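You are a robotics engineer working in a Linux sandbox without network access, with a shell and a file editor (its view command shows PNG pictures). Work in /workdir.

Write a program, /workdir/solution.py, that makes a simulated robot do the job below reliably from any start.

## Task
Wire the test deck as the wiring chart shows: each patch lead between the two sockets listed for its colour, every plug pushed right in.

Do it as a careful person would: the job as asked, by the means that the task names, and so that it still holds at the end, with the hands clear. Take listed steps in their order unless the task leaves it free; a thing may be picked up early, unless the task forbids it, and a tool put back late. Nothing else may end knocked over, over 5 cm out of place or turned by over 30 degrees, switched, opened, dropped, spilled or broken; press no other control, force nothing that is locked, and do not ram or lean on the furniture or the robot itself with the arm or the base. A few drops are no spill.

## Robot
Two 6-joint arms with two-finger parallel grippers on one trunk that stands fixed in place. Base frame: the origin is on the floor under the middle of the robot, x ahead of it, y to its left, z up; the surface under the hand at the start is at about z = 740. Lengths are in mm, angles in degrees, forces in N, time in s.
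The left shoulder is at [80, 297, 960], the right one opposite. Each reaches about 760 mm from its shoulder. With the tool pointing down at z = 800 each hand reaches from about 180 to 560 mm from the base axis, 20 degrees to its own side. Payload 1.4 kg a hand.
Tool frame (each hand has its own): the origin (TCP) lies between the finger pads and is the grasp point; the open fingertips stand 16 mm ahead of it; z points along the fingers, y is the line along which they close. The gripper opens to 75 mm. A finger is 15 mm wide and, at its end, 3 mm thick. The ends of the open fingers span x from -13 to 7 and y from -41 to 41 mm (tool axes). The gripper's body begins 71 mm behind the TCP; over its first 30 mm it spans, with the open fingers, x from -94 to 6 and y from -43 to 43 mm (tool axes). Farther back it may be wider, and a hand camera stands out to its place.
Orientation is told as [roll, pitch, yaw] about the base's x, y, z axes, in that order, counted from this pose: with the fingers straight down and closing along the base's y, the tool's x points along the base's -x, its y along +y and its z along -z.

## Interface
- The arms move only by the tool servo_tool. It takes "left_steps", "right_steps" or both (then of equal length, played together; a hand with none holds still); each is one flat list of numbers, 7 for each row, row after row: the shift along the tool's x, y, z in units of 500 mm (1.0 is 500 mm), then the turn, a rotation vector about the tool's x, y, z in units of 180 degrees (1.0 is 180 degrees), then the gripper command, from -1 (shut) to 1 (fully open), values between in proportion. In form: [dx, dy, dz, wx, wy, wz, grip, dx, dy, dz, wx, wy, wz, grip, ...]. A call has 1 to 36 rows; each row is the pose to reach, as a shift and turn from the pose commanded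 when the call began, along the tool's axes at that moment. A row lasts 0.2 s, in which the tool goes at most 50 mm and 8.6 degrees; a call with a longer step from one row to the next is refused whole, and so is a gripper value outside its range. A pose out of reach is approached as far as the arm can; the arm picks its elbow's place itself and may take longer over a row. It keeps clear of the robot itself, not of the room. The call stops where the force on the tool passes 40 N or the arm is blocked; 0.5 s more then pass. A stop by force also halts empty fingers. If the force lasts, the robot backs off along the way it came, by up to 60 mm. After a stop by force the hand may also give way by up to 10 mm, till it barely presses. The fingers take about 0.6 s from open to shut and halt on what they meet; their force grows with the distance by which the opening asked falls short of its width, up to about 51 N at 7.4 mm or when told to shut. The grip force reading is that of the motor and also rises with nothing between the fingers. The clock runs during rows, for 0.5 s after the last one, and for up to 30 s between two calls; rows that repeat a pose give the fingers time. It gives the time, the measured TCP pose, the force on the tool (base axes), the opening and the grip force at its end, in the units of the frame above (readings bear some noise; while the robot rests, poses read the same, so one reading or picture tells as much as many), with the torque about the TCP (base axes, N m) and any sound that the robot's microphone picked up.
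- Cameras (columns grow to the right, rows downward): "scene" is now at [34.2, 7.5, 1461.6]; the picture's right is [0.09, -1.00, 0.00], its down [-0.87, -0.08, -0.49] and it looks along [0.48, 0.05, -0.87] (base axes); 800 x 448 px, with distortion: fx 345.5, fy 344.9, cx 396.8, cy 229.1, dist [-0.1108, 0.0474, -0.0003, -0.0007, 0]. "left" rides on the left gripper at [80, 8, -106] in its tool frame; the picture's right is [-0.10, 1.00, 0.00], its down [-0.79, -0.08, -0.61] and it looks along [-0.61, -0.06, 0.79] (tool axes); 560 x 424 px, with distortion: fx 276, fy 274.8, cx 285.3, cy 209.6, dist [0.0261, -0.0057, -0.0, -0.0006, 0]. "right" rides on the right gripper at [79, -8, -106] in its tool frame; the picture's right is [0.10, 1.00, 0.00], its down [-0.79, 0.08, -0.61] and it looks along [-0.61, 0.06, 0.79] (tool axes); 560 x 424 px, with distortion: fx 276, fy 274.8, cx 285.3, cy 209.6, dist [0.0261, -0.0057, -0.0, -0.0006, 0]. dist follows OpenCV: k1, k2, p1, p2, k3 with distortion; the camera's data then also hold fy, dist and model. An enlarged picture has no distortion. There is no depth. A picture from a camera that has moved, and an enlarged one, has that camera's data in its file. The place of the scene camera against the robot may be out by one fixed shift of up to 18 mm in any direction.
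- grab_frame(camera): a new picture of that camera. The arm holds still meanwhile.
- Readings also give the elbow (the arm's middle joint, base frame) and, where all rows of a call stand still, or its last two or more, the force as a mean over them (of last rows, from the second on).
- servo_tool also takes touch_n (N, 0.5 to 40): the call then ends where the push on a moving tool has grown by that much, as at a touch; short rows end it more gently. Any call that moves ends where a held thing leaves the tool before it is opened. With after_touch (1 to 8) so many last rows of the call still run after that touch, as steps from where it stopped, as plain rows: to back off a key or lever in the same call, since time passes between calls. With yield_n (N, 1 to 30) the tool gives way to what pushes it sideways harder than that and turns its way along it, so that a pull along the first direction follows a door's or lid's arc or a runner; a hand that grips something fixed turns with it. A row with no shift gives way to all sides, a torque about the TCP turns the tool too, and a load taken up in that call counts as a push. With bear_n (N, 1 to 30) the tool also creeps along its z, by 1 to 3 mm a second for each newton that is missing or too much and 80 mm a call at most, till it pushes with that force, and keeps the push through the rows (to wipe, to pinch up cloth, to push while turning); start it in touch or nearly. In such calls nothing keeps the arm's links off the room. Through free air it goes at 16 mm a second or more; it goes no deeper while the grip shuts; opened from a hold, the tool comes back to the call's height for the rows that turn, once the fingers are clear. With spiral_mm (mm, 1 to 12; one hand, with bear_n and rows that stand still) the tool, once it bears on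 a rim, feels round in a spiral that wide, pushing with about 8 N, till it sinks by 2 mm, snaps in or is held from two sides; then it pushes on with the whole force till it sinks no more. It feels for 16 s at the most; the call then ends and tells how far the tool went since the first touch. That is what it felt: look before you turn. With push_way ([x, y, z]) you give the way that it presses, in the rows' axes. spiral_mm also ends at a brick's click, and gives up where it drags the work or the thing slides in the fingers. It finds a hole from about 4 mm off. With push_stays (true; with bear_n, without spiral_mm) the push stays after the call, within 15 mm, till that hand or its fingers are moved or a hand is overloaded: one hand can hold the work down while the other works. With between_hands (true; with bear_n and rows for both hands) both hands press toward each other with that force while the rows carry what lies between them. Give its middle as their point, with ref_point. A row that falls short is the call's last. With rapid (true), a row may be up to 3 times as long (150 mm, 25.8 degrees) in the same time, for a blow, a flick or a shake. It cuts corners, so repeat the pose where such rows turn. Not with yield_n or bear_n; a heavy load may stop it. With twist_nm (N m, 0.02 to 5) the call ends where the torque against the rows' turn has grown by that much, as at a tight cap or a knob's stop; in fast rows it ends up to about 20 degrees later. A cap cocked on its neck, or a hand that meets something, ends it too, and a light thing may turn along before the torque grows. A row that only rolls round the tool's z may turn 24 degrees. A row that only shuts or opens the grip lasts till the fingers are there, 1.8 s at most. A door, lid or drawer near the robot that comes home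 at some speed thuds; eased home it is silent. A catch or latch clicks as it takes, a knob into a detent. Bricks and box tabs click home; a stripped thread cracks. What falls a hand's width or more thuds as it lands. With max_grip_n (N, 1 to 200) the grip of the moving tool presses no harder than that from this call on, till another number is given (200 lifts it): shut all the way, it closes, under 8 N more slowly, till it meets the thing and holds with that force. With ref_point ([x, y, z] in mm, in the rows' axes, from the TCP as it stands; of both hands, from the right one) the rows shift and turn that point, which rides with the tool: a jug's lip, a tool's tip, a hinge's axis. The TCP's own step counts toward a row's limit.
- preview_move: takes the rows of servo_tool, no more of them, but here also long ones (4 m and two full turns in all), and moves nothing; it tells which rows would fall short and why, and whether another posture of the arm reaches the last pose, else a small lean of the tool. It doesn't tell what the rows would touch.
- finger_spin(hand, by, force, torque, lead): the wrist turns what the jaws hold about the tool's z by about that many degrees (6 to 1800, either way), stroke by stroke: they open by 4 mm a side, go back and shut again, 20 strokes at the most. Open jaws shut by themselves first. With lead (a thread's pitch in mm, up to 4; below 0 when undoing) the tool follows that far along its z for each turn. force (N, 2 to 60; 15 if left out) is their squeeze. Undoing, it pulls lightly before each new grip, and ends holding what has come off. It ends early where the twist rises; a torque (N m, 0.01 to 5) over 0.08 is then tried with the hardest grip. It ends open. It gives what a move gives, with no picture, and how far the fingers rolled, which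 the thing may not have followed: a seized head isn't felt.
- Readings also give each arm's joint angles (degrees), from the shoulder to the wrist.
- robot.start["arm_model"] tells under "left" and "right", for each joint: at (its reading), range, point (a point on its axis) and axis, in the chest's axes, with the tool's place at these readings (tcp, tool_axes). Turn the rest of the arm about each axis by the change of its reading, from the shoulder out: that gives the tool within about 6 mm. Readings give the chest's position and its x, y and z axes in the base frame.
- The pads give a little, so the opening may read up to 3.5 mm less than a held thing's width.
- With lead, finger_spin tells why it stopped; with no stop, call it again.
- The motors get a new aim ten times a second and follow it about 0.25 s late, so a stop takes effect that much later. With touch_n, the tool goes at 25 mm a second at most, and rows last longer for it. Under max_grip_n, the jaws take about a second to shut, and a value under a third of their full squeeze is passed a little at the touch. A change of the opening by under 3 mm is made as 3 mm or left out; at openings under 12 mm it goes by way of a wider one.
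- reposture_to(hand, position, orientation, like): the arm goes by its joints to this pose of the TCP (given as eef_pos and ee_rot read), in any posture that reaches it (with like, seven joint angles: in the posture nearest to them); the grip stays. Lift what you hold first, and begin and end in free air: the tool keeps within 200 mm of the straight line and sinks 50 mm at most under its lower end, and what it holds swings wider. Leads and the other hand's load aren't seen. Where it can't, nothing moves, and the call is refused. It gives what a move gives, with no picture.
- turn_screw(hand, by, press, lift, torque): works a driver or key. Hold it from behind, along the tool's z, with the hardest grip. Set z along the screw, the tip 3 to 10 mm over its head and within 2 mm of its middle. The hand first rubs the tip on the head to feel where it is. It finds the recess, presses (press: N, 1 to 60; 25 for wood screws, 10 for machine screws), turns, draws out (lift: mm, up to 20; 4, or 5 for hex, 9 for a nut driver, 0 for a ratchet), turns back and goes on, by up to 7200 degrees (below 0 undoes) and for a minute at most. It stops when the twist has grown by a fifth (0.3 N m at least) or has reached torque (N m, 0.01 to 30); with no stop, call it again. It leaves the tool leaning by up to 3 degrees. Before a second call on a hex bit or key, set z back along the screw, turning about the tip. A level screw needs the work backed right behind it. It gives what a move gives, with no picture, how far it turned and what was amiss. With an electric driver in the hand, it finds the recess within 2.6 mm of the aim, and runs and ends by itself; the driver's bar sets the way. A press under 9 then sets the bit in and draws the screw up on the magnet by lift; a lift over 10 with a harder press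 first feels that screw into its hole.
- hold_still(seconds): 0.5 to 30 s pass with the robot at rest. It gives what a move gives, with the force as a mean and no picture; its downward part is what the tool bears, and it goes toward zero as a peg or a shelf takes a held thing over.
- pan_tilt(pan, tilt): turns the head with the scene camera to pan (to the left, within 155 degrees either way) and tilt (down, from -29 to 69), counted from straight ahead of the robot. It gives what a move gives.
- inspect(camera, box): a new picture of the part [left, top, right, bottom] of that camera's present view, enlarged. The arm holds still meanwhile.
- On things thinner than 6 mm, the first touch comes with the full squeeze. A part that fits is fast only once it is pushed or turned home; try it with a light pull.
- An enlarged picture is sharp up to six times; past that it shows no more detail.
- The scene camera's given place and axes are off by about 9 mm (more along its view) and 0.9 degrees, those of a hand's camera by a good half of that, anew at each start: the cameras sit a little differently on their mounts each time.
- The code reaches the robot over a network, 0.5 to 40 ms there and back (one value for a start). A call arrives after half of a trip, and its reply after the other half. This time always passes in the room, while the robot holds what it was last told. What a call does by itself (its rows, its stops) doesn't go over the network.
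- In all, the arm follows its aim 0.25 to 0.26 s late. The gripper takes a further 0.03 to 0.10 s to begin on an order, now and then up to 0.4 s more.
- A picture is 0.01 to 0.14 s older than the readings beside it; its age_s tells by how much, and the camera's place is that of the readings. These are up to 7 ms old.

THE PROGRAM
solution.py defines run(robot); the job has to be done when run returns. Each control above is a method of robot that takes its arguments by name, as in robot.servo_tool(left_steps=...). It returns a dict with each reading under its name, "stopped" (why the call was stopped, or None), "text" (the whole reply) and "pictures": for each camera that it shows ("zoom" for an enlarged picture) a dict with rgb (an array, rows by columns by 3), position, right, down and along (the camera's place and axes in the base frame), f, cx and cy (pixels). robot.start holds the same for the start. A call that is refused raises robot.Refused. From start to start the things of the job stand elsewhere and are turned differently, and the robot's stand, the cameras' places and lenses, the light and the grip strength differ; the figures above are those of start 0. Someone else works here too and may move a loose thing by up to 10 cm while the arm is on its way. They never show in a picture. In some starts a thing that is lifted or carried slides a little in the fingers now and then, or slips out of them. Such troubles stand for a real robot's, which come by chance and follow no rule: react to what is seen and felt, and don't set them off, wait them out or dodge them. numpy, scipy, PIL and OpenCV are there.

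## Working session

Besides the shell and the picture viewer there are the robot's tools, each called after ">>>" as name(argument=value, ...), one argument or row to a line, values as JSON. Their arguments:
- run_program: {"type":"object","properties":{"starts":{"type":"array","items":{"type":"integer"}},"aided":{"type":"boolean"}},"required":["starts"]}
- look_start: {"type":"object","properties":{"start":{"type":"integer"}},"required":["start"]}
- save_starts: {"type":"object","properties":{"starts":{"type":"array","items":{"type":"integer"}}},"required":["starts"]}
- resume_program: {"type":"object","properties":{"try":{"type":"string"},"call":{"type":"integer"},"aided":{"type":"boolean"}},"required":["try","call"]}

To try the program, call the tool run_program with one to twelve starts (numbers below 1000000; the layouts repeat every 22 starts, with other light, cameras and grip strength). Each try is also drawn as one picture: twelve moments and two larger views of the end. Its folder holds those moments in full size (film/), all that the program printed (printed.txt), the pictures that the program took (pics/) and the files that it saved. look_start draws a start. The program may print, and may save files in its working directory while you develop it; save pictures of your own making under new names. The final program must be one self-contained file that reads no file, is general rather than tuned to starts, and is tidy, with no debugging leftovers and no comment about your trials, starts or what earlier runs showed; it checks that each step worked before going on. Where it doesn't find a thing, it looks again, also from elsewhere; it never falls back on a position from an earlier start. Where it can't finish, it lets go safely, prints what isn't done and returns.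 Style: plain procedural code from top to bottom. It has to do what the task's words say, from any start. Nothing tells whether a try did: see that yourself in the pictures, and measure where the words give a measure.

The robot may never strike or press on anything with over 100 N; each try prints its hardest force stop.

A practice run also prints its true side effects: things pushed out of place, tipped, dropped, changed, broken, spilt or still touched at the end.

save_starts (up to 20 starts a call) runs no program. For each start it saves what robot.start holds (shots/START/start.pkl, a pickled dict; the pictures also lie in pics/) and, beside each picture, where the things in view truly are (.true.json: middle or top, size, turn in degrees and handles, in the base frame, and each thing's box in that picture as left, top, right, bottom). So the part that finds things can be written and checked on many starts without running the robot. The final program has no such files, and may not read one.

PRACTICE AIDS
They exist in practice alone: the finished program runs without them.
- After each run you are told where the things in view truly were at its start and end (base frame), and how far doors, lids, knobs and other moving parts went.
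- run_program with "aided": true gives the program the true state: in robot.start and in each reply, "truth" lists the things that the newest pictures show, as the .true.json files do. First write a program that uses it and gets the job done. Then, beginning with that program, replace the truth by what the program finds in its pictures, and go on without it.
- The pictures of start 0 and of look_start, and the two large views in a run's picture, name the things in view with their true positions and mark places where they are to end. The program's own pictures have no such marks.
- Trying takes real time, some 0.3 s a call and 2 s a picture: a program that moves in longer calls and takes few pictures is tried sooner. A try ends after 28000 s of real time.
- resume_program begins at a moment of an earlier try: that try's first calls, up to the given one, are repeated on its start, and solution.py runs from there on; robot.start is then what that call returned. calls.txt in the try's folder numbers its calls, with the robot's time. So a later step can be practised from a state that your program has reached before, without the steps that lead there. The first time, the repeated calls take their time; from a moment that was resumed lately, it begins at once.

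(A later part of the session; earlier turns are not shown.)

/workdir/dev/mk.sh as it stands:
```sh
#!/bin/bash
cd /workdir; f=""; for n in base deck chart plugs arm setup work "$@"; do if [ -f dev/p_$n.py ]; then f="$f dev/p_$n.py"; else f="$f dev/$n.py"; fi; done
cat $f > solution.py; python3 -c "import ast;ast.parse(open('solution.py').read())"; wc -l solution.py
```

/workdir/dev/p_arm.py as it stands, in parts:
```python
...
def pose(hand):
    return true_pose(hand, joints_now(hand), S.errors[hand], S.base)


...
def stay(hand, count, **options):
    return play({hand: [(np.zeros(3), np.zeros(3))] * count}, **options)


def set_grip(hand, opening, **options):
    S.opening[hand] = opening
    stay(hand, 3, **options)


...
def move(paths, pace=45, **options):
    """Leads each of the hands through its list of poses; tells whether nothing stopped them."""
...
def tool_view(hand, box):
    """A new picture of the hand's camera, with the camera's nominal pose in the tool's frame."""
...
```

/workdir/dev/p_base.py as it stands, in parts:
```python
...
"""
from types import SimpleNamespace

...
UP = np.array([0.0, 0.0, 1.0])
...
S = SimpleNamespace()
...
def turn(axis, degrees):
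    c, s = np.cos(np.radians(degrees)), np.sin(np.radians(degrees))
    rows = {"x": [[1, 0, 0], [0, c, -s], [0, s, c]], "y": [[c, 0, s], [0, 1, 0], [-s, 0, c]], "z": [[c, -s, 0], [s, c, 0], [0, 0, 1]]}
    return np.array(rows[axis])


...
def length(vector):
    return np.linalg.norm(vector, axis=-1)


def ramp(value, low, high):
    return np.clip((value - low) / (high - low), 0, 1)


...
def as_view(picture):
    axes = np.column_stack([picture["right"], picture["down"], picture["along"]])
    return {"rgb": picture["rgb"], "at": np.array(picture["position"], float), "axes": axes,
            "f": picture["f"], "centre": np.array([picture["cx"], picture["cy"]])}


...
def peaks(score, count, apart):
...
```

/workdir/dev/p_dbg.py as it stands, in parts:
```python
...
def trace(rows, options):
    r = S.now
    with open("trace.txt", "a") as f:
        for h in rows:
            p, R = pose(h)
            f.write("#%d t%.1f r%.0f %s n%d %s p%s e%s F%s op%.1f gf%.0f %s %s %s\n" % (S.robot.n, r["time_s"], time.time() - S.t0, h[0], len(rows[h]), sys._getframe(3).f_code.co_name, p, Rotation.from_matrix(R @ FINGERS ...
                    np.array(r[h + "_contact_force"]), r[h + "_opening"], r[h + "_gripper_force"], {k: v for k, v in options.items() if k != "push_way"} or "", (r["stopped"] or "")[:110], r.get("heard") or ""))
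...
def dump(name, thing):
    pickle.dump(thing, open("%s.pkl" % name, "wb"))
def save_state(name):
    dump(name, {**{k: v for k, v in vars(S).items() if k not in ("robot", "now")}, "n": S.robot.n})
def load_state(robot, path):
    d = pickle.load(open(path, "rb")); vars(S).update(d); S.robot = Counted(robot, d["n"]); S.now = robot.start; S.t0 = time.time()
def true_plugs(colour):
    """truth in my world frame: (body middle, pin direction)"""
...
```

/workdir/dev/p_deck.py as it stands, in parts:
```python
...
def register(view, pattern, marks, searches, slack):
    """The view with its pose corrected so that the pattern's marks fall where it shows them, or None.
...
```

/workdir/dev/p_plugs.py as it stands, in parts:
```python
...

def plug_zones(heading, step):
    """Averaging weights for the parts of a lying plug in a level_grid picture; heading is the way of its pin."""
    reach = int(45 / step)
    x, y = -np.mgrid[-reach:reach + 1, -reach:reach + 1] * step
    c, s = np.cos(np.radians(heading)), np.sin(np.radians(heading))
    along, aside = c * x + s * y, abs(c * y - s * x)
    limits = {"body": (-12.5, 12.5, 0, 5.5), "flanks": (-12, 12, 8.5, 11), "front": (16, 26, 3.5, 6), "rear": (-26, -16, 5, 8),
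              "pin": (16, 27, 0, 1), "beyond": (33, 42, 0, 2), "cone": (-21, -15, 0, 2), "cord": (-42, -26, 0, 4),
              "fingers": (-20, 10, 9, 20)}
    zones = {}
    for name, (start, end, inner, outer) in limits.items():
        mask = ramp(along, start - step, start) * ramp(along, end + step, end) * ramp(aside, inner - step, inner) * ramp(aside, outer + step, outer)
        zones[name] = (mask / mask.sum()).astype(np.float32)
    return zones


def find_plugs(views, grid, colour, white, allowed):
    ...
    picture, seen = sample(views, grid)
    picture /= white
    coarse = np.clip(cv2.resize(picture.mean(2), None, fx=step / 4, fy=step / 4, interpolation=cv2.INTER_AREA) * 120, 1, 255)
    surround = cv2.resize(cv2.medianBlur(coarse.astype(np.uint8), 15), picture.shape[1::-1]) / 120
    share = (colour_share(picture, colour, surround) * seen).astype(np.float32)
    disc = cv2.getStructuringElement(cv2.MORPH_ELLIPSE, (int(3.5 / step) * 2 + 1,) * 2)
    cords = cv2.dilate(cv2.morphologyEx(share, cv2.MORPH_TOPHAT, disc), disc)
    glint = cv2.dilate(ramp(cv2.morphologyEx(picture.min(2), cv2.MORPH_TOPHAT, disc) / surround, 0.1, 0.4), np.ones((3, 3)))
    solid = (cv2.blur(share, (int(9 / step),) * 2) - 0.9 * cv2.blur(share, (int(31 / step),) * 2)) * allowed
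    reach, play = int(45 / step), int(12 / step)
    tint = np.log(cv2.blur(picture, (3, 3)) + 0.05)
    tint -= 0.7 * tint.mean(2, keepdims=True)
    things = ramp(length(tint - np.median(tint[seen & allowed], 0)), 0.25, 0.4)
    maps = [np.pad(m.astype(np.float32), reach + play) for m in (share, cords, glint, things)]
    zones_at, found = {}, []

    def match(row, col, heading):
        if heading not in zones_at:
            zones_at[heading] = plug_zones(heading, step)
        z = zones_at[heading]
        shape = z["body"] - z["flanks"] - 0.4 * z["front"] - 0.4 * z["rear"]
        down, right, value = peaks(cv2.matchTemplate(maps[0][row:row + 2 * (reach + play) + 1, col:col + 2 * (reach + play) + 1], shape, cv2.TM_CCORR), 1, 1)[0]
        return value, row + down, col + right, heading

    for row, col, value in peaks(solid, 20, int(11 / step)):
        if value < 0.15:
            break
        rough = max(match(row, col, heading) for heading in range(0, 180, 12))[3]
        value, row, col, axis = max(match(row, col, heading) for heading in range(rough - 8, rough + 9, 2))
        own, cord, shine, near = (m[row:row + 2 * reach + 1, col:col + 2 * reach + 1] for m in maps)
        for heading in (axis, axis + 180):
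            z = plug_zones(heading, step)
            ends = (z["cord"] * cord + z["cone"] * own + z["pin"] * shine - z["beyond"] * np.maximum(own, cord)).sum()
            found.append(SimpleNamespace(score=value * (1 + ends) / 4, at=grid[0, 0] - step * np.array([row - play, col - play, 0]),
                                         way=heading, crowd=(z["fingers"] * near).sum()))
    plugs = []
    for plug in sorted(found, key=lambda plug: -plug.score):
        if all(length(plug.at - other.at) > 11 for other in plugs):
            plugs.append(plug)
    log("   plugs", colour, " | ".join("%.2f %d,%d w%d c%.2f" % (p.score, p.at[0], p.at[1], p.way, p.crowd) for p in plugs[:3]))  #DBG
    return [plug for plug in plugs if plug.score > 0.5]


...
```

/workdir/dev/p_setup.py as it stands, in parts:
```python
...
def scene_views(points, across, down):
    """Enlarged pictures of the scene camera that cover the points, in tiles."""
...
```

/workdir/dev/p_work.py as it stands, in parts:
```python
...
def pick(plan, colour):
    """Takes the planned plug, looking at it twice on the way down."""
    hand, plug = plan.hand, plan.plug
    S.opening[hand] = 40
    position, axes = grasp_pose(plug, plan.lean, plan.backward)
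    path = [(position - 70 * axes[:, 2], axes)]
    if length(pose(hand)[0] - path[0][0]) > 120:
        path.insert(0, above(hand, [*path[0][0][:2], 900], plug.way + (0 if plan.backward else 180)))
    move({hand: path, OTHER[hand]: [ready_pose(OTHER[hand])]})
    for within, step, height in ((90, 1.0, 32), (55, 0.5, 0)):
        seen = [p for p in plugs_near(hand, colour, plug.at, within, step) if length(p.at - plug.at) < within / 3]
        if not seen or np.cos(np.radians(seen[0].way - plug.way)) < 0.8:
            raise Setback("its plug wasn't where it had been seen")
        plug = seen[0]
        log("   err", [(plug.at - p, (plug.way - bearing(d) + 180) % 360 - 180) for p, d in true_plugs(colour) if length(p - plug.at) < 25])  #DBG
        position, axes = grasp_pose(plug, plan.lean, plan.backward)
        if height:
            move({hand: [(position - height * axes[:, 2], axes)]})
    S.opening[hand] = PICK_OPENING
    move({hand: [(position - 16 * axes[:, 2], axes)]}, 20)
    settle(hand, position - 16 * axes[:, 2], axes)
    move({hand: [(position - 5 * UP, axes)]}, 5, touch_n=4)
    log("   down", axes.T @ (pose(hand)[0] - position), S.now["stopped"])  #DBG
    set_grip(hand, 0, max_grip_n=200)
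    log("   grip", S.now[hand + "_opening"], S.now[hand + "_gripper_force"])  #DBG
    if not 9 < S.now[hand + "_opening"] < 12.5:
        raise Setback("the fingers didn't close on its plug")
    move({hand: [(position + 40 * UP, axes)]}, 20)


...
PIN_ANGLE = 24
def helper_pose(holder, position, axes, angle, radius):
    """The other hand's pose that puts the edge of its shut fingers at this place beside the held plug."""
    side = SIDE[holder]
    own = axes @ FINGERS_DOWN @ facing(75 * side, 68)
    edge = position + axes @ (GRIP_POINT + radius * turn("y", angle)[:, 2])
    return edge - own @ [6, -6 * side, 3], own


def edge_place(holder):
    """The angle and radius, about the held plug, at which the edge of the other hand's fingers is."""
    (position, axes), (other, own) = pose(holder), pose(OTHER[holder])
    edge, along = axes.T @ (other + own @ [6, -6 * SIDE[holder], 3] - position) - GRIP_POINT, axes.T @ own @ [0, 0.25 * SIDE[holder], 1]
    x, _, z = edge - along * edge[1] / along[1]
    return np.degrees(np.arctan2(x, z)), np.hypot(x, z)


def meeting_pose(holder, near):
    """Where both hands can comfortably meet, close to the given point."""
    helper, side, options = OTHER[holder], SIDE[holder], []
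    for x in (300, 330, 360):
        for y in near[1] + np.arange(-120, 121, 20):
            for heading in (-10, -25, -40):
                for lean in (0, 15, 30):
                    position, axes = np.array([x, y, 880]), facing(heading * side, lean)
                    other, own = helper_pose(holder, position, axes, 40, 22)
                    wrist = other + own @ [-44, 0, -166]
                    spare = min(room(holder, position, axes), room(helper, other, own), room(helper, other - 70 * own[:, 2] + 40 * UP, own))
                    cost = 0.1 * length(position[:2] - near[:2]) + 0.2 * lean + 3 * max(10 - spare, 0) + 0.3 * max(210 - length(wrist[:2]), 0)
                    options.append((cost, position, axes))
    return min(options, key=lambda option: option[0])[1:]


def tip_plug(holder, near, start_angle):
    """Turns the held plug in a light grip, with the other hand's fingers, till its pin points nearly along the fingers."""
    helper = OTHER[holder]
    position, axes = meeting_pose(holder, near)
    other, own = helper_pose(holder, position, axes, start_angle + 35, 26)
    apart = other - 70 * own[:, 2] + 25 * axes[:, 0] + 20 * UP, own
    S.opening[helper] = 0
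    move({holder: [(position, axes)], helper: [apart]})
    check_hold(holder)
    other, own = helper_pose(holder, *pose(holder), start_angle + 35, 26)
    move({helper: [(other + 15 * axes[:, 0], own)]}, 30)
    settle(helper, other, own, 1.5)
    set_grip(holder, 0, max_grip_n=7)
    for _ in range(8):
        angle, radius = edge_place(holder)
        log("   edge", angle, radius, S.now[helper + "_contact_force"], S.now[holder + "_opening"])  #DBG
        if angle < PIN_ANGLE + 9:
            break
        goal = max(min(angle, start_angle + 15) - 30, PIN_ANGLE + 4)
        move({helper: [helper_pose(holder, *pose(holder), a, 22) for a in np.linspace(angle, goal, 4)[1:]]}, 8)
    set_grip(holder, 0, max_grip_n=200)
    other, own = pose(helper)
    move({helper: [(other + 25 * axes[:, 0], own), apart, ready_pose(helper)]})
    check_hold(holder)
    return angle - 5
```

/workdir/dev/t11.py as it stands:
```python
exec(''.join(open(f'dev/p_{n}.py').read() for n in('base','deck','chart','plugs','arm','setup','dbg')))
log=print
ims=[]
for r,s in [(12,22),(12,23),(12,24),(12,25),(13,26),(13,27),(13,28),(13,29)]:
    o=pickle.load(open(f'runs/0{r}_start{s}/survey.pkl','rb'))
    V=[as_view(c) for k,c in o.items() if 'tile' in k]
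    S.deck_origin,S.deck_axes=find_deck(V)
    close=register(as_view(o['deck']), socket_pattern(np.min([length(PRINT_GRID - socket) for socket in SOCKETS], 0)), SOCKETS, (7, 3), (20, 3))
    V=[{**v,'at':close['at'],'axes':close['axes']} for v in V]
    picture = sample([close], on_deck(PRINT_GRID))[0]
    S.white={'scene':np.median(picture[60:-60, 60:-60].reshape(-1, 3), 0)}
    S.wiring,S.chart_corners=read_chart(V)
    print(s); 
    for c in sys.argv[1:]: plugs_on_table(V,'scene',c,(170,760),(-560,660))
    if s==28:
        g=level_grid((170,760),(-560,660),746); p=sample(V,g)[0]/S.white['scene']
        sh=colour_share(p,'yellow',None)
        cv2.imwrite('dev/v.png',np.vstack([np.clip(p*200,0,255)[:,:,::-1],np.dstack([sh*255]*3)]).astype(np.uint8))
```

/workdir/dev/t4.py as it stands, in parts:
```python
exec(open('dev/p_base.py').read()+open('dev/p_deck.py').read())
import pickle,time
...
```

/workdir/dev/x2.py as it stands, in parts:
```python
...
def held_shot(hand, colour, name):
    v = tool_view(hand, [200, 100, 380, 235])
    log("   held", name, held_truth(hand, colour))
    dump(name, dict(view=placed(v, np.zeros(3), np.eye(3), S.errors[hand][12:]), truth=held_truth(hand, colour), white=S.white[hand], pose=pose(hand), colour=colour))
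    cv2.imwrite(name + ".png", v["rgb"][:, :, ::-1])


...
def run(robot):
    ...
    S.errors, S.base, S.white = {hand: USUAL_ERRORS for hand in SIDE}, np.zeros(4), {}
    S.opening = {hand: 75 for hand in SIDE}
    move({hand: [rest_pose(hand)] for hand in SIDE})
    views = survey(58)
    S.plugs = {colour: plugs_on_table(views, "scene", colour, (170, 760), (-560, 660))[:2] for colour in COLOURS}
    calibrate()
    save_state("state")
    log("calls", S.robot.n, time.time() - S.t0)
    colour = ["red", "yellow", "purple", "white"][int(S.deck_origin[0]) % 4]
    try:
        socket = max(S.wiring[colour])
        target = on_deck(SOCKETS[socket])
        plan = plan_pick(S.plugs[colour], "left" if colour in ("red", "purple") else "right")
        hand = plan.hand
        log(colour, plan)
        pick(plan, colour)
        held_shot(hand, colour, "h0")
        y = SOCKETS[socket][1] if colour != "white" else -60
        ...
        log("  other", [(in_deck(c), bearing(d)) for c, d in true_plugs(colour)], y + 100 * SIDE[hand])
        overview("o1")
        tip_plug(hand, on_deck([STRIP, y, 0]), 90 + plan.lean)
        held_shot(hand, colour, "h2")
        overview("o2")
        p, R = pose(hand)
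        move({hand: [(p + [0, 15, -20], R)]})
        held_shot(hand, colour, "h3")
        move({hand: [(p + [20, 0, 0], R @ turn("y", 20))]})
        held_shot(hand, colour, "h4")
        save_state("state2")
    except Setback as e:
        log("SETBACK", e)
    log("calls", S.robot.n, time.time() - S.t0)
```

View /workdir/dev/v.png

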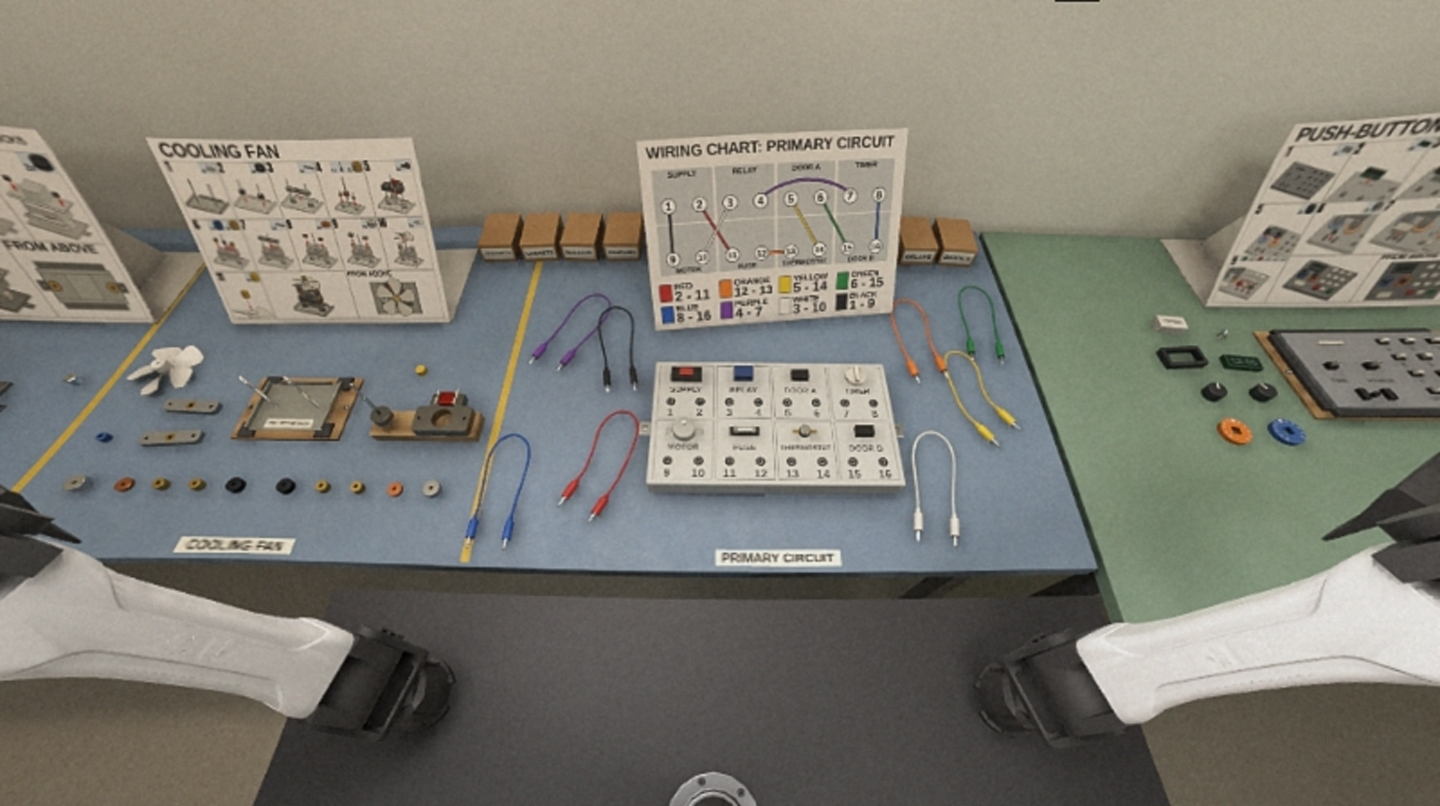

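```bash
cd /workdir; python3 - <<'E'
s=open('dev/p_plugs.py').read()
old=s[s.index("    solid = (cv2.blur"):s.index("    plugs = []")]
new='''    tint = np.log(cv2.blur(picture, (3, 3)) + 0.05)
    tint -= 0.7 * tint.mean(2, keepdims=True)
    things = ramp(length(tint - np.median(tint[seen & allowed], 0)), 0.25, 0.4)
    reach, play = int(45 / step), int(4 / step)
    maps = [np.pad(m.astype(np.float32), reach + play) for m in (share, cords, glint, things)]
    rough = np.array([cv2.filter2D(share, -1, plug_zones(heading, step)["shape"]) for heading in range(0, 180, 12)])
    found = []

    def match(row, col, heading):
        window = maps[0][row:row + 2 * (reach + play) + 1, col:col + 2 * (reach + play) + 1]
        down, right, value = peaks(cv2.matchTemplate(window, plug_zones(heading, step)["shape"], cv2.TM_CCORR), 1, 1)[0]
        return value, row + down, col + right, heading

    for row, col, value in peaks(rough.max(0) * allowed, 8, int(14 / step)):
        if value < 0.3:
            break
        value, row, col, axis = max(match(row, col, 12 * rough[:, row, col].argmax() + change) for change in range(-8, 9, 2))
        own, cord, shine, near = (m[row:row + 2 * reach + 1, col:col + 2 * reach + 1] for m in maps)
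        for heading in (axis, axis + 180):
            z = plug_zones(heading, step)
            ends = (z["cord"] * cord + z["cone"] * own + z["pin"] * shine - z["beyond"] * np.maximum(own, cord)).sum()
            found.append(SimpleNamespace(score=value * (1 + ends) / 4, at=grid[0, 0] - step * np.array([row - play, col - play, 0]),
                                         way=heading, crowd=(z["fingers"] * near).sum()))
'''
s=s.replace(old,new)
s=s.replace('''        zones[name] = (mask / mask.sum()).astype(np.float32)
    return zones''','''        zones[name] = (mask / mask.sum()).astype(np.float32)
    return {**zones, "shape": zones["body"] - zones["flanks"] - 0.4 * zones["front"] - 0.4 * zones["rear"]}''')
s=s.replace("def plug_zones","@lru_cache(None)\ndef plug_zones")
open('dev/p_plugs.py','w').write(s)
s=open('dev/p_base.py').read()
s=s.replace("from types import","from functools import lru_cache\nfrom types import")
open('dev/p_base.py','w').write(s)
s=open('dev/t11.py').read()
s=s.replace("close=register(as_view(o['deck'])","close=register(as_view(o['deck']) if 'deck' in o else None").replace("[(12,22),(12,23),(12,24),(12,25),","[")
open('dev/t11.py','w').write(s)
E
time python3 dev/t11.py red orange yellow green blue purple white black
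```

```text
chart 0.9394602781978877 True 1.0
26
   plugs red 0.99 379,355 w166 c0.03 | 0.96 367,304 w168 c0.01 | 0.19 488,588 w86 c0.81
   plugs orange 0.96 587,-234 w198 c0.16 | 0.94 571,-185 w198 c0.00 | 0.31 598,-232 w0 c0.19
   plugs yellow 0.96 293,-318 w182 c0.00 | 0.95 292,-266 w182 c0.00 | 0.38 246,483 w188 c0.00
   plugs green 0.95 518,-277 w196 c0.02 | 0.91 534,-326 w196 c0.00 | 0.26 663,-277 w42 c0.00
   plugs blue 0.93 433,467 w210 c0.33 | 0.93 458,422 w210 c0.00 | 0.25 563,525 w-8 c0.00
   plugs purple 0.92 542,406 w162 c0.05 | 0.91 558,455 w162 c0.14 | 0.32 569,453 w-2 c0.14
   plugs white 0.89 417,-181 w148 c0.00 | 0.85 390,-225 w148 c0.00 | 0.41 206,-411 w76 c0.49
   plugs black 0.89 586,313 w190 c0.00 | 0.82 579,364 w190 c0.09 | 0.49 551,186 w6 c0.42
chart 0.9233707263524176 True 1.0
27
   plugs red 0.95 269,180 w182 c0.00 | 0.87 268,231 w184 c0.00 | 0.45 279,232 w184 c0.00
   plugs orange 0.94 513,-250 w182 c0.00 | 0.94 514,-302 w182 c0.00 | 0.44 526,-301 w184 c0.00
   plugs yellow 0.93 384,-396 w148 c0.00 | 0.93 410,-351 w148 c0.00 | 0.39 233,424 w188 c0.00
   plugs green 0.91 570,-346 w182 c0.00 | 0.89 573,-398 w182 c0.01 | 0.27 710,-381 w30 c0.00
   plugs blue 0.90 377,407 w200 c0.36 | 0.80 360,456 w198 c0.01 | 0.42 388,410 w196 c0.43
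   plugs purple 0.92 643,380 w162 c0.06 | 0.91 626,331 w162 c0.16 | 0.33 654,378 w-2 c0.06
   plugs white 0.88 326,-310 w204 c0.00 | 0.87 304,-263 w204 c0.00 | 0.41 190,-470 w82 c0.43
   plugs black 0.89 522,316 w210 c0.00 | 0.88 549,272 w210 c0.00 | 0.55 538,124 w4 c0.43
chart 0.9408787761659502 True 1.0
28
   plugs red 0.98 335,160 w152 c0.00 | 0.98 360,205 w152 c0.00 | 0.35 345,155 w144 c0.01
   plugs orange 0.95 585,-382 w190 c0.14 | 0.95 576,-331 w190 c0.00 | 0.21 719,-364 w28 c0.00
   plugs yellow 0.95 453,-423 w214 c0.03 | 0.92 482,-466 w216 c0.05 | 0.37 446,336 w354 c0.11
   plugs green 0.89 621,-444 w170 c0.00 | 0.85 614,-495 w170 c0.00 | 0.55 632,-445 w172 c0.00
   plugs blue 0.95 298,285 w178 c0.00 | 0.92 301,337 w178 c0.01 | 0.19 445,315 w314 c0.23
   plugs purple 0.96 597,242 w152 c0.04 | 0.94 612,292 w154 c0.05 | 0.23 734,225 w104 c0.00
   plugs white 0.92 300,-339 w170 c0.00 | 0.91 310,-288 w170 c0.00 | 0.37 710,-314 w150 c0.12
   plugs black 0.92 557,172 w190 c0.00 | 0.89 560,129 w192 c0.00 | 0.53 564,61 w2 c0.44
chart 0.9193513141477307 True 1.0
29
   plugs red 0.97 305,165 w144 c0.01 | 0.97 274,123 w144 c0.00 | 0.19 479,414 w86 c0.75
   plugs orange 0.94 594,-388 w196 c0.01 | 0.94 580,-338 w196 c0.01 | 0.32 606,-386 w0 c0.04
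   plugs yellow 0.98 279,-510 w166 c0.00 | 0.93 291,-459 w164 c0.00 | 0.46 234,324 w176 c0.00
   plugs green 0.87 617,-463 w194 c0.03 | 0.84 630,-513 w194 c0.04 | 0.34 628,-462 w-2 c0.03
   plugs blue 0.99 318,254 w158 c0.01 | 0.96 336,302 w160 c0.15 | 0.32 347,300 w-4 c0.20
   plugs purple 0.98 521,289 w156 c0.03 | 0.92 542,336 w158 c0.43 | 0.26 645,289 w328 c0.03
   plugs white 0.90 355,-407 w166 c0.00 | 0.87 368,-357 w166 c0.00 | 0.36 547,-168 w262 c0.40
   plugs black 0.91 500,163 w198 c0.00 | 0.87 516,114 w198 c0.00 | 0.44 532,10 w4 c0.44
real	0m31.661s
user	0m30.842s
sys	0m1.651s
```

```bash
cd /workdir; python3 - <<'E'
s=open('dev/p_plugs.py').read()
s=s.replace("> 11 for other","> 16 for other").replace("plug.score > 0.5]","plug.score > 0.56]")
open('dev/p_plugs.py','w').write(s)
s=open('dev/p_dbg.py').read()
s=s.replace('''    r = S.now
    with open("trace.txt"''','''    r = S.now
    with open("rows.pkl", "ab") as f: pickle.dump((S.robot.n, rows, options, {k: v for k, v in r.items() if k not in ("pictures", "truth")}), f)
    with open("trace.txt"''')
open('dev/p_dbg.py','w').write(s)
s=open('dev/p_work.py').read()
s=s.replace('''    move({hand: [(position - 5 * UP, axes)]}, 5, touch_n=4)
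''','''    move({hand: [(position - 2 * UP, axes)]}, 10)
''').replace("    set_grip(hand, 0, max_grip_n=200)\n    log(\"   grip\"","    set_grip(hand, 0, max_grip_n=S.light)\n    stay(hand, 4)\n    log(\"   grip\"")
s=s.replace("    set_grip(holder, 0, max_grip_n=7)\n","")
s=s.replace("for y in near[1] + np.arange(-120, 121, 20):","for y in side * np.arange(-20, 200, 20):")
open('dev/p_work.py','w').write(s)
s=open('dev/x2.py').read()
s=s.replace('''    colour = ["red", "yellow", "purple", "white"][int(S.deck_origin[0]) % 4]
''','''    colour, S.light = {405: ("white", 3)}.get(0, [("red", 2), ("yellow", 4), ("red", 3), ("white", 3)][int(S.deck_origin[0]) % 4])
    log(colour, S.light)
''')
s=s.replace('''        move({hand: [(p + [20, 0, 0], R @ turn("y", 20))]})
        held_shot(hand, colour, "h4")
        save_state("state2")
''','''        save_state("state2")
        rng = np.random.default_rng(0)
        for k in range(30):
            step = rng.normal(size=3) * rng.choice([1.5, 4, 12])
            q = pose(hand)[0]
            move({hand: [(q + step + 0.3 * (p - q), R)]}, 20)
''')
open('dev/x3.py','w').write(s)
E
dev/mk.sh dbg x3
```

```text
936 solution.py
```

>>> run_program(
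  starts=[26,27,28,29],
  aided=true,
)

```text
start 26: the program ran to its end; ended at 81 s after 63 calls; force stops 0; side effects: none; picture: runs/015_start26/film.png
truly, at the start (base frame, mm): blue patch lead middle [523.0, 492.0, 743.0]; blue banana plug middle [427.0, 469.0, 746.0], turned -61.0 degrees; blue banana plug middle [452.0, 423.0, 746.0], turned -62.0 degrees; red patch lead middle [458.0, 312.0, 743.0]; red banana plug middle [371.0, 360.0, 746.0], turned -104.0 degrees; red banana plug middle [359.0, 310.0, 746.0], turned -104.0 degrees; white patch lead middle [469.0, -248.0, 743.0]; white banana plug middle [402.0, -174.0, 746.0], turned -123.0 degrees; white banana plug middle [374.0, -218.0, 746.0], turned -123.0 degrees; yellow patch lead middle [372.0, -287.0, 743.0]; yellow banana plug middle [276.0, -261.0, 746.0], turned -90.0 degrees; yellow banana plug middle [276.0, -313.0, 746.0], turned -90.0 degrees; purple patch lead middle [634.0, 402.0, 743.0]; purple banana plug middle [552.0, 459.0, 746.0], turned -110.0 degrees; purple banana plug middle [535.0, 410.0, 746.0], turned -110.0 degrees; black patch lead middle [670.0, 353.0, 744.0]
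truly, at the end (base frame, mm): blue patch lead middle [523.0, 492.0, 743.0]; blue banana plug middle [427.0, 469.0, 746.0], turned -61.0 degrees; blue banana plug middle [452.0, 423.0, 746.0], turned -62.0 degrees; red patch lead middle [458.0, 312.0, 743.0]; red banana plug middle [371.0, 360.0, 746.0], turned -104.0 degrees; red banana plug middle [359.0, 310.0, 746.0], turned -104.0 degrees; white patch lead middle [469.0, -248.0, 743.0]; white banana plug middle [402.0, -174.0, 746.0], turned -123.0 degrees; white banana plug middle [374.0, -218.0, 746.0], turned -123.0 degrees; yellow patch lead middle [372.0, -287.0, 743.0]; yellow banana plug middle [276.0, -261.0, 746.0], turned -90.0 degrees; yellow banana plug middle [276.0, -313.0, 746.0], turned -90.0 degrees; purple patch lead middle [634.0, 402.0, 743.0]; purple banana plug middle [552.0, 459.0, 746.0], turned -110.0 degrees; purple banana plug middle [535.0, 410.0, 746.0], turned -110.0 degrees; black patch lead middle [670.0, 353.0, 744.0]

start 27: the program ran to its end; ended at 143 s after 123 calls; force stops 0; side effects: pc red lead a is still touched; picture: runs/015_start27/film.png
truly, at the start (base frame, mm): blue patch lead middle [467.0, 446.0, 743.0]; blue banana plug middle [368.0, 469.0, 746.0], turned -72.0 degrees; blue banana plug middle [384.0, 419.0, 746.0], turned -72.0 degrees; red patch lead middle [368.0, 227.0, 743.0]; red banana plug middle [272.0, 247.0, 746.0], turned -89.0 degrees; red banana plug middle [273.0, 195.0, 746.0], turned -89.0 degrees; white patch lead middle [401.0, -236.0, 743.0]; white banana plug middle [302.0, -249.0, 746.0], turned -67.0 degrees; white banana plug middle [322.0, -297.0, 746.0], turned -67.0 degrees; yellow patch lead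 middle [476.0, -408.0, 743.0]; yellow banana plug middle [408.0, -336.0, 746.0], turned -121.0 degrees; yellow banana plug middle [381.0, -380.0, 746.0], turned -121.0 degrees; purple patch lead middle [731.0, 336.0, 743.0]; purple banana plug middle [650.0, 392.0, 746.0], turned -110.0 degrees; purple banana plug middle [632.0, 344.0, 746.0], turned -110.0 degrees; black patch lead middle [631.0, 313.0, 743.0]
truly, at the end (base frame, mm): blue patch lead middle [467.0, 446.0, 743.0]; blue banana plug middle [368.0, 469.0, 746.0], turned -72.0 degrees; blue banana plug middle [384.0, 419.0, 746.0], turned -72.0 degrees; red patch lead middle [364.0, 52.0, 813.0]; red banana plug middle [299.0, 64.0, 869.0], turned -96.0 degrees; red banana plug middle [301.0, 132.0, 748.0], turned -133.0 degrees; white patch lead middle [401.0, -236.0, 743.0]; white banana plug middle [302.0, -249.0, 746.0], turned -67.0 degrees; white banana plug middle [322.0, -297.0, 746.0], turned -67.0 degrees; yellow patch lead middle [476.0, -408.0, 743.0]; yellow banana plug middle [408.0, -336.0, 746.0], turned -121.0 degrees; yellow banana plug middle [381.0, -380.0, 746.0], turned -121.0 degrees; purple patch lead middle [731.0, 336.0, 743.0]; black patch lead middle [631.0, 313.0, 743.0]; black banana plug middle [555.0, 281.0, 746.0], turned -60.0 degrees; orange patch lead middle [607.0, -262.0, 743.0]

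start 28: the program ran to its end; ended at 142 s after 121 calls; force stops 0; side effects: pc yellow lead a is still touched; picture: runs/015_start28/film.png
truly, at the start (base frame, mm): blue patch lead middle [368.0, 312.0, 743.0]; blue banana plug middle [273.0, 340.0, 746.0], turned -91.0 degrees; blue banana plug middle [272.0, 288.0, 746.0], turned -91.0 degrees; red patch lead middle [413.0, 155.0, 743.0]; red banana plug middle [335.0, 212.0, 746.0], turned -117.0 degrees; red banana plug middle [311.0, 166.0, 746.0], turned -117.0 degrees; white patch lead middle [380.0, -325.0, 743.0]; white banana plug middle [290.0, -284.0, 746.0], turned -100.0 degrees; white banana plug middle [281.0, -335.0, 746.0], turned -100.0 degrees; yellow patch lead middle [538.0, -412.0, 743.0]; yellow banana plug middle [436.0, -422.0, 746.0], turned -56.0 degrees; yellow banana plug middle [465.0, -464.0, 746.0], turned -56.0 degrees; purple patch lead middle [666.0, 235.0, 743.0]; purple banana plug middle [586.0, 301.0, 746.0], turned -116.0 degrees; purple banana plug middle [572.0, 251.0, 746.0], turned -118.0 degrees; black patch lead middle [629.0, 172.0, 744.0]
truly, at the end (base frame, mm): blue patch lead middle [368.0, 312.0, 743.0]; blue banana plug middle [273.0, 340.0, 746.0], turned -91.0 degrees; blue banana plug middle [272.0, 288.0, 746.0], turned -91.0 degrees; red patch lead middle [413.0, 155.0, 743.0]; red banana plug middle [335.0, 212.0, 746.0], turned -117.0 degrees; red banana plug middle [311.0, 166.0, 746.0], turned -117.0 degrees; white patch lead middle [380.0, -325.0, 743.0]; white banana plug middle [290.0, -283.0, 746.0], turned -99.0 degrees; white banana plug middle [281.0, -335.0, 746.0], turned -100.0 degrees; yellow patch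 lead middle [351.0, -168.0, 811.0]; yellow banana plug middle [277.0, -164.0, 867.0], turned -74.0 degrees; yellow banana plug middle [331.0, -282.0, 752.0], turned 119.0 degrees; purple patch lead middle [666.0, 235.0, 743.0]; purple banana plug middle [586.0, 301.0, 746.0], turned -116.0 degrees; purple banana plug middle [572.0, 251.0, 746.0], turned -118.0 degrees; black patch lead middle [629.0, 172.0, 744.0]

start 29: the program ran to its end; ended at 145 s after 123 calls; force stops 0; side effects: pc red lead b is still touched; picture: runs/015_start29/film.png
truly, at the start (base frame, mm): blue patch lead middle [423.0, 264.0, 743.0]; blue banana plug middle [342.0, 322.0, 746.0], turned -110.0 degrees; blue banana plug middle [324.0, 273.0, 746.0], turned -111.0 degrees; red patch lead middle [386.0, 139.0, 743.0]; red banana plug middle [313.0, 185.0, 746.0], turned -125.0 degrees; red banana plug middle [283.0, 142.0, 746.0], turned -125.0 degrees; white patch lead middle [466.0, -385.0, 743.0]; white banana plug middle [379.0, -337.0, 746.0], turned -103.0 degrees; white banana plug middle [367.0, -387.0, 746.0], turned -104.0 degrees; yellow patch lead middle [393.0, -489.0, 743.0]; yellow banana plug middle [306.0, -441.0, 746.0], turned -104.0 degrees; yellow banana plug middle [294.0, -492.0, 746.0], turned -104.0 degrees; purple patch lead middle [626.0, 296.0, 743.0]; purple banana plug middle [548.0, 358.0, 746.0], turned -113.0 degrees; purple banana plug middle [527.0, 311.0, 746.0], turned -113.0 degrees; black patch lead middle [607.0, 186.0, 743.0]
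truly, at the end (base frame, mm): blue patch lead middle [423.0, 264.0, 743.0]; blue banana plug middle [342.0, 322.0, 746.0], turned -110.0 degrees; blue banana plug middle [324.0, 273.0, 746.0], turned -111.0 degrees; red patch lead middle [376.0, -22.0, 818.0]; red banana plug middle [309.0, 44.0, 753.0], turned 86.0 degrees; red banana plug middle [307.0, 7.0, 866.0], turned -113.0 degrees; white patch lead middle [466.0, -385.0, 743.0]; white banana plug middle [379.0, -337.0, 746.0], turned -103.0 degrees; white banana plug middle [367.0, -387.0, 746.0], turned -104.0 degrees; yellow patch lead middle [393.0, -489.0, 743.0]; yellow banana plug middle [306.0, -441.0, 746.0], turned -104.0 degrees; yellow banana plug middle [294.0, -492.0, 746.0], turned -104.0 degrees; purple patch lead middle [626.0, 296.0, 743.0]; purple banana plug middle [548.0, 358.0, 746.0], turned -113.0 degrees; purple banana plug middle [527.0, 311.0, 746.0], turned -113.0 degrees; black patch lead middle [607.0, 186.0, 743.0]
```

```bash
cd /workdir; for k in 26 27 28 29; do echo == $k; sed -n '/^calls 55/,$p' runs/015_start$k/log.txt | cut -c1-200; done; for k in 26 27; do grep -E "set_grip|pick|tip_plug" runs/015_start$k/trace.txt | cut -c1-170; done
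```

```text
== 26
calls 55 74.73
white 3
white namespace(cost=np.float32(0.0), plug=namespace(score=np.float32(0.87246245), at=([ 390., -225.,  746.]), way=(148), crowd=np.float32(0.0)), hand='right', lean=0, backward=False)
   plugs white 0.87 388,-224 w148 c0.00 | 0.81 415,-180 w146 c0.01 | 0.07 450,-139 w-6 c0.00
   err [(([-2.1,  7.7,  0.2]), (1.4162195541181575))]
   plugs white 0.87 388,-224 w148 c0.00 | 0.60 415,-179 w148 c0.03 | 0.18 435,-252 w330 c0.24
   err [(([-1.6,  7.7,  0.2]), (1.4162195541181575))]
   down [-0.3  1.3  0.4] None
   grip 21.20 1.80
SETBACK the fingers didn't close on its plug
calls 63 84.43
== 27
calls 55 77.95
red 3
red namespace(cost=np.float32(0.0), plug=namespace(score=np.float32(0.94790506), at=([267., 231., 746.]), way=(182), crowd=np.float32(0.0)), hand='left', lean=0, backward=False)
   plugs red 0.94 269,181 w182 c0.00 | 0.94 267,232 w182 c0.00
   err [(([ 4.8, -1.1,  0.6]), (0.20738985505022356))]
   plugs red 0.98 267,233 w180 c0.00 | 0.75 269,182 w180 c0.08 | 0.15 312,233 w4 c0.00
   err [(([ 5.3, -0.1,  0.6]), (-1.7926101449497764))]
   down [-6.1 -1.3 -1.9] None
   grip 11.50 3.40
   held h0 [(([12.6, -0.3, 12. ]), (91.55936946275574), (0.2927441844156854))]
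   held h1 [(([11.8, -1.9, 12.4]), (91.2098154925091), (-0.01043244071990268))]
  other [(([-162.9,   87.3,  121.4]), (132.79261014494978)), (([-131.1,  113.3,  -26.6]), (97.79261014494978))] 166.00
   edge 126.22 27.27 [-0.4, -0.6, 0.4] 11.50
   edge 83.07 21.62 [-0.2, 0.0, 2.2] 11.50
   edge 65.39 21.43 [-0.8, -0.5, 1.6] 11.50
   edge 61.46 21.82 [-2.5, -1.0, 3.1] 11.50
   edge 59.70 20.79 [-3.3, -0.4, 3.8] 11.50
   edge 56.13 21.11 [-6.3, -1.6, 5.4] 11.50
   edge 53.21 21.91 [-7.0, -0.1, 5.2] 11.50
   edge 52.50 21.74 [-7.3, -1.3, 6.3] 11.50
   held h2 [(([11.7, -0.8, 16.4]), (62.345407213462835), (-3.6958188800844245))]
   held h3 [(([12. , -0.3, 16.6]), (62.26248392547647), (-3.807606370258821))]
calls 123 181.48
== 28
calls 55 75.96
yellow 4
yellow namespace(cost=np.float32(1.7502298), plug=namespace(score=np.float32(0.943548), at=([ 453., -423.,  746.]), way=(214), crowd=np.float32(0.029170496)), hand='right', lean=0, backward=False)
   plugs yellow 0.93 481,-469 w214 c0.02 | 0.89 452,-426 w214 c0.00
   err [(([ -8.9, -11.7,  -0.2]), (-0.8477768321597523))]
   plugs yellow 0.96 452,-426 w214 c0.00 | 0.70 481,-468 w214 c0.02 | 0.16 496,-406 w16 c0.14
   err [(([ -8.9, -11.7,  -0.2]), (-0.8477768321597523))]
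   down [-2.2 -2.8 -3.6] None
   grip 11.50 7.30
   held h0 [(([-12.5,   4.9,  11.4]), (90.05214572035237), (-0.9475505702474378))]
   held h1 [(([-1.8,  3.3, 10.7]), (90.61408506402469), (-0.46252519632616257))]
  other [(([-150.7,  -72.4,  126.3]), (-149.1522231678403)), (([ -90.3, -185.9,  -16.9]), (-53.15222316784031))] -166.00
   edge 122.99 24.95 [0.0, 0.3, 0.4] 11.50
   edge 98.18 21.19 [-0.4, 0.2, 2.2] 11.50
   edge 91.90 21.08 [-0.2, 0.0, 2.7] 11.50
   edge 83.79 20.71 [-0.2, 0.6, 2.5] 11.50
   edge 66.87 21.08 [-0.8, -1.4, 2.8] 11.50
   edge 62.29 21.09 [-1.6, -0.6, 3.4] 11.50
   edge 57.36 21.87 [-3.0, -1.3, 4.8] 11.50
   edge 56.76 22.46 [-4.1, 0.2, 5.1] 11.50
   held h2 [(([-0.6,  6.2, 14.5]), (64.3474471560401), (-5.880872559313388))]
   held h3 [(([-1. ,  6. , 14.1]), (64.7258168931032), (-6.527790165856187))]
calls 121 189.33
== 29
calls 55 78.65
red 3
red namespace(cost=np.float32(0.04777954), plug=namespace(score=np.float32(0.9623081), at=([275., 123., 746.]), way=(144), crowd=np.float32(0.0007963257)), hand='left', lean=0, backward=False)
   plugs red 0.95 305,163 w144 c0.00 | 0.94 274,122 w144 c0.00 | 0.25 331,95 w346 c0.41
   err [(([-3.8, -8.9,  1. ]), (-2.2378515113362027))]
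   plugs red 0.98 274,122 w144 c0.01 | 0.70 304,164 w144 c0.00 | 0.15 324,101 w-8 c0.28
   err [(([-3.8, -8.4,  1. ]), (-2.2378515113362027))]
   down [-4.6  0.3 -4.4] None
   grip 11.50 2.90
   held h0 [(([ 6.6,  8.5, 15. ]), (91.74049594494768), (-2.299006992398378))]
   held h1 [(([ 7.7, 10.7, 16.5]), (91.87778005716304), (-2.1102920685866033))]
  other [(([-98.2, 130.5, -23.9]), (73.23785151133622)), (([-147.5,   89.1,  120. ]), (123.23785151133622))] 166.00
   edge 120.54 24.91 [-0.3, 0.3, -0.3] 11.50
   edge 94.77 19.60 [-0.5, -0.9, 1.3] 11.50
   edge 80.57 20.52 [-0.5, 0.8, 1.9] 11.60
   edge 75.54 21.08 [-1.0, 0.9, 2.1] 11.60
   edge 54.04 26.14 [-2.3, -0.5, 1.7] 11.60
   edge 48.93 25.79 [-4.8, -0.7, 2.2] 11.60
   edge 48.07 27.50 [-5.8, -0.4, 3.4] 11.60
   edge 47.81 25.12 [-7.7, -2.1, 4.4] 11.60
   held h2 [(([-1.5,  9.1, 18.8]), (54.598892865344226), (8.83467647664596))]
   held h3 [(([ 0.4,  8.9, 19.7]), (55.00752360929718), (8.483466150314413))]
calls 123 186.45
#56 t70.6 r77 r n15 pick p[ 395.2 -224.5  834.1] e[  1.1  -0.4 -32. ] F[0.4 0.6 0.8] op40.0 gf0   
#56 t70.6 r77 l n15 pick p[328.3 389.  977.8] e[-1.1  0.8  0.5] F[1.6 0.8 0.2] op75.0 gf0   
#58 t71.8 r79 r n3 pick p[ 387.7 -226.6  786.9] e[  0.1   0.3 -32.1] F[ 1.2  0.1 -0.1] op40.0 gf0   
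#60 t73.0 r80 r n2 pick p[ 388.2 -224.8  772.3] e[ -0.3  -0.  -32.1] F[0.5 0.  0.8] op24.0 gf0   
#61 t74.2 r80 r n3 pick p[ 389.8 -223.3  755.6] e[ -0.3  -0.1 -32. ] F[-0.2 -1.1  4.7] op24.0 gf0   
#62 t80.1 r83 r n3 set_grip p[ 390.3 -223.6  755.6] e[ -0.1  -0.1 -32. ] F[ 0.7 -1.5  3.3] op21.2 gf2 {'max_grip_n': 3}  
#63 t81.4 r84 r n4 pick p[ 390.3 -223.6  755.6] e[ -0.1  -0.1 -32. ] F[ 0.8 -0.4  4.7] op21.2 gf2   
#56 t71.0 r81 l n15 pick p[267.5 227.8 831.8] e[-0.9 -0.6  1.7] F[0.4 0.1 1. ] op40.0 gf0   
#56 t71.0 r81 r n15 pick p[ 329.7 -390.   980.7] e[ 0.8  0.2 -0.3] F[1.3 0.  0.5] op74.9 gf0   
#58 t72.0 r82 l n2 pick p[268.3 230.2 787.9] e[-0.4  0.3  2. ] F[ 0.2 -1.1  1.5] op40.0 gf0   
#60 t73.1 r83 l n2 pick p[267.5 234.3 771.9] e[ 0.4 -0.1  0.3] F[-0.2 -0.5  1.6] op24.1 gf0   
#65 t77.9 r86 l n3 pick p[274.1 231.7 757.9] e[-0.3 -1.   0.1] F[0.4 0.1 0.5] op24.1 gf0   
#66 t79.8 r88 l n3 set_grip p[274.1 231.3 757.5] e[-0.3 -1.1 -0. ] F[-0.3 -0.5  3.1] op11.5 gf3 {'max_grip_n': 3}  
#67 t81.1 r89 l n4 pick p[274.1 231.3 757.5] e[-0.3 -1.1 -0. ] F[ 0.3 -0.2  2.4] op11.5 gf3   
#68 t82.3 r90 l n3 pick p[262.  234.  788.9] e[0.2 1.4 0.1] F[-1.  -0.7 -1.6] op11.5 gf3   
#74 t92.3 r107 l n14 tip_plug p[299.8  58.  880.7] e[ -0.   -0.3 -11.2] F[-2.5  1.2 -0.3] op11.5 gf3   
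#74 t92.3 r107 r n14 tip_plug p[221.4  10.9 933. ] e[ -1.9 -67.1  66.9] F[ 2.1  1.3 -0.1] op0.0 gf44   
#75 t93.7 r109 r n4 tip_plug p[252.4  64.  892.4] e[ -1.3 -68.1  65.5] F[-1.4 -1.5  0.6] op0.0 gf44   
#80 t99.0 r114 r n5 tip_plug p[273.9  65.  874. ] e[ -1.7 -68.4  65.5] F[-0.2  0.   2.2] op0.0 gf45   
#81 t100.4 r117 r n4 tip_plug p[277.5  65.2 866.9] e[ -1.6 -69.1  65.5] F[-0.8 -0.5  1.6] op0.0 gf45   
#82 t101.7 r119 r n4 tip_plug p[281.9  64.4 864.2] e[ -3.6 -69.4  68. ] F[-2.5 -1.   3.1] op0.0 gf45   
#83 t103.0 r121 r n4 tip_plug p[287.6  64.8 862. ] e[ -6.2 -69.8  71.3] F[-3.3 -0.4  3.8] op0.0 gf44   
#84 t104.3 r124 r n4 tip_plug p[293.1  64.1 859. ] e[ -7.  -69.5  72. ] F[-6.3 -1.6  5.4] op0.0 gf45   
#85 t105.7 r126 r n4 tip_plug p[298.3  64.1 856.2] e[-10.4 -69.9  75.7] F[-7.  -0.1  5.2] op0.0 gf44   
#86 t107.0 r129 r n4 tip_plug p[304.   64.7 854.5] e[-13.2 -70.3  78.6] F[-7.3 -1.3  6.3] op0.0 gf44   
#87 t108.3 r131 r n4 tip_plug p[308.2  64.4 851.9] e[-15.6 -70.4  81.1] F[-8.9 -0.2  6.5] op0.0 gf44   
#88 t109.4 r132 l n3 set_grip p[329.3  58.4 872.6] e[ 1.1 -6.2 -8.7] F[ 4.2  2.4 -5.5] op10.4 gf57 {'max_grip_n': 200}  
#89 t113.5 r137 r n18 tip_plug p[ 312.  -398.1  991.1] e[-6.2  4.5 -5.7] F[-3.   1.1 -1.3] op0.0 gf45   
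```

```bash
cd /workdir; cat > dev/x4.py <<'E'


def held_truth(hand, colour):
    p, R = pose(hand)
    return [(R.T @ (c - p), np.degrees(np.arctan2((R.T @ d)[0], (R.T @ d)[2])), np.degrees(np.arcsin((R.T @ d)[1]))) for c, d in true_plugs(colour) if length(c - p) < 40]


def snap(hand, name, box):
    v = tool_view(hand, box)
    cv2.imwrite(name + ".png", v["rgb"][:, :, ::-1])


def run(robot):
    load_state(robot, "/workdir/runs/015_start27/state2.pkl")
    S.robot.n = 79
    holder, helper = "left", "right"
    S.opening = {"left": 0, "right": 0}
    for k in range(6):
        angle, radius = edge_place(holder)
        if k in (0, 2, 5):
            snap(helper, "s%d" % k, [190, 100, 370, 235]); snap(holder, "h%d" % k, [200, 100, 380, 235])
            v = scene_views([pose(holder)[0] + [x, y, 0] for x in (-50, 50) for y in (-70, 70)], 1, 1)[0]
            cv2.imwrite("o%d.png" % k, v["rgb"][:, :, ::-1])
        log("   edge", angle, radius, S.now[helper + "_contact_force"], held_truth(holder, "red"))
        goal = max(min(angle, 105) - 30, PIN_ANGLE + 4)
        move({helper: [helper_pose(holder, *pose(holder), a, 22) for a in np.linspace(angle, goal, 4)[1:]]}, 8)
E
dev/mk.sh dbg x4
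```

```text
903 solution.py
```

>>> resume_program(
  try="runs/015_start27",
  call=79,
  aided=true,
)

```text
start 27: the program ran to its end; ended at 106 s after 15 calls; force stops 0; side effects: pc red lead a is still touched; picture: runs/016_start27/film.png
truly, at the start (base frame, mm): blue patch lead middle [467.0, 446.0, 743.0]; blue banana plug middle [368.0, 469.0, 746.0], turned -72.0 degrees; blue banana plug middle [384.0, 419.0, 746.0], turned -72.0 degrees; red patch lead middle [368.0, 227.0, 743.0]; red banana plug middle [272.0, 247.0, 746.0], turned -89.0 degrees; red banana plug middle [273.0, 195.0, 746.0], turned -89.0 degrees; white patch lead middle [401.0, -236.0, 743.0]; white banana plug middle [302.0, -249.0, 746.0], turned -67.0 degrees; white banana plug middle [322.0, -297.0, 746.0], turned -67.0 degrees; yellow patch lead middle [476.0, -408.0, 743.0]; yellow banana plug middle [408.0, -336.0, 746.0], turned -121.0 degrees; yellow banana plug middle [381.0, -380.0, 746.0], turned -121.0 degrees; purple patch lead middle [731.0, 336.0, 743.0]; purple banana plug middle [650.0, 392.0, 746.0], turned -110.0 degrees; purple banana plug middle [632.0, 344.0, 746.0], turned -110.0 degrees; black patch lead middle [631.0, 313.0, 743.0]
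truly, at the end (base frame, mm): blue patch lead middle [467.0, 446.0, 743.0]; blue banana plug middle [368.0, 469.0, 746.0], turned -72.0 degrees; blue banana plug middle [384.0, 419.0, 746.0], turned -72.0 degrees; red patch lead middle [364.0, 48.0, 806.0]; red banana plug middle [322.0, 74.0, 857.0], turned -95.0 degrees; red banana plug middle [302.0, 133.0, 748.0], turned -156.0 degrees; white patch lead middle [401.0, -236.0, 743.0]; white banana plug middle [302.0, -249.0, 746.0], turned -67.0 degrees; yellow patch lead middle [476.0, -408.0, 743.0]; purple patch lead middle [731.0, 336.0, 743.0]; purple banana plug middle [650.0, 392.0, 746.0], turned -110.0 degrees; purple banana plug middle [632.0, 344.0, 746.0], turned -110.0 degrees; black patch lead middle [631.0, 313.0, 743.0]; black banana plug middle [555.0, 281.0, 746.0], turned -60.0 degrees; orange patch lead middle [607.0, -262.0, 743.0]; orange banana plug middle [511.0, -238.0, 746.0], turned -89.0 degrees
```

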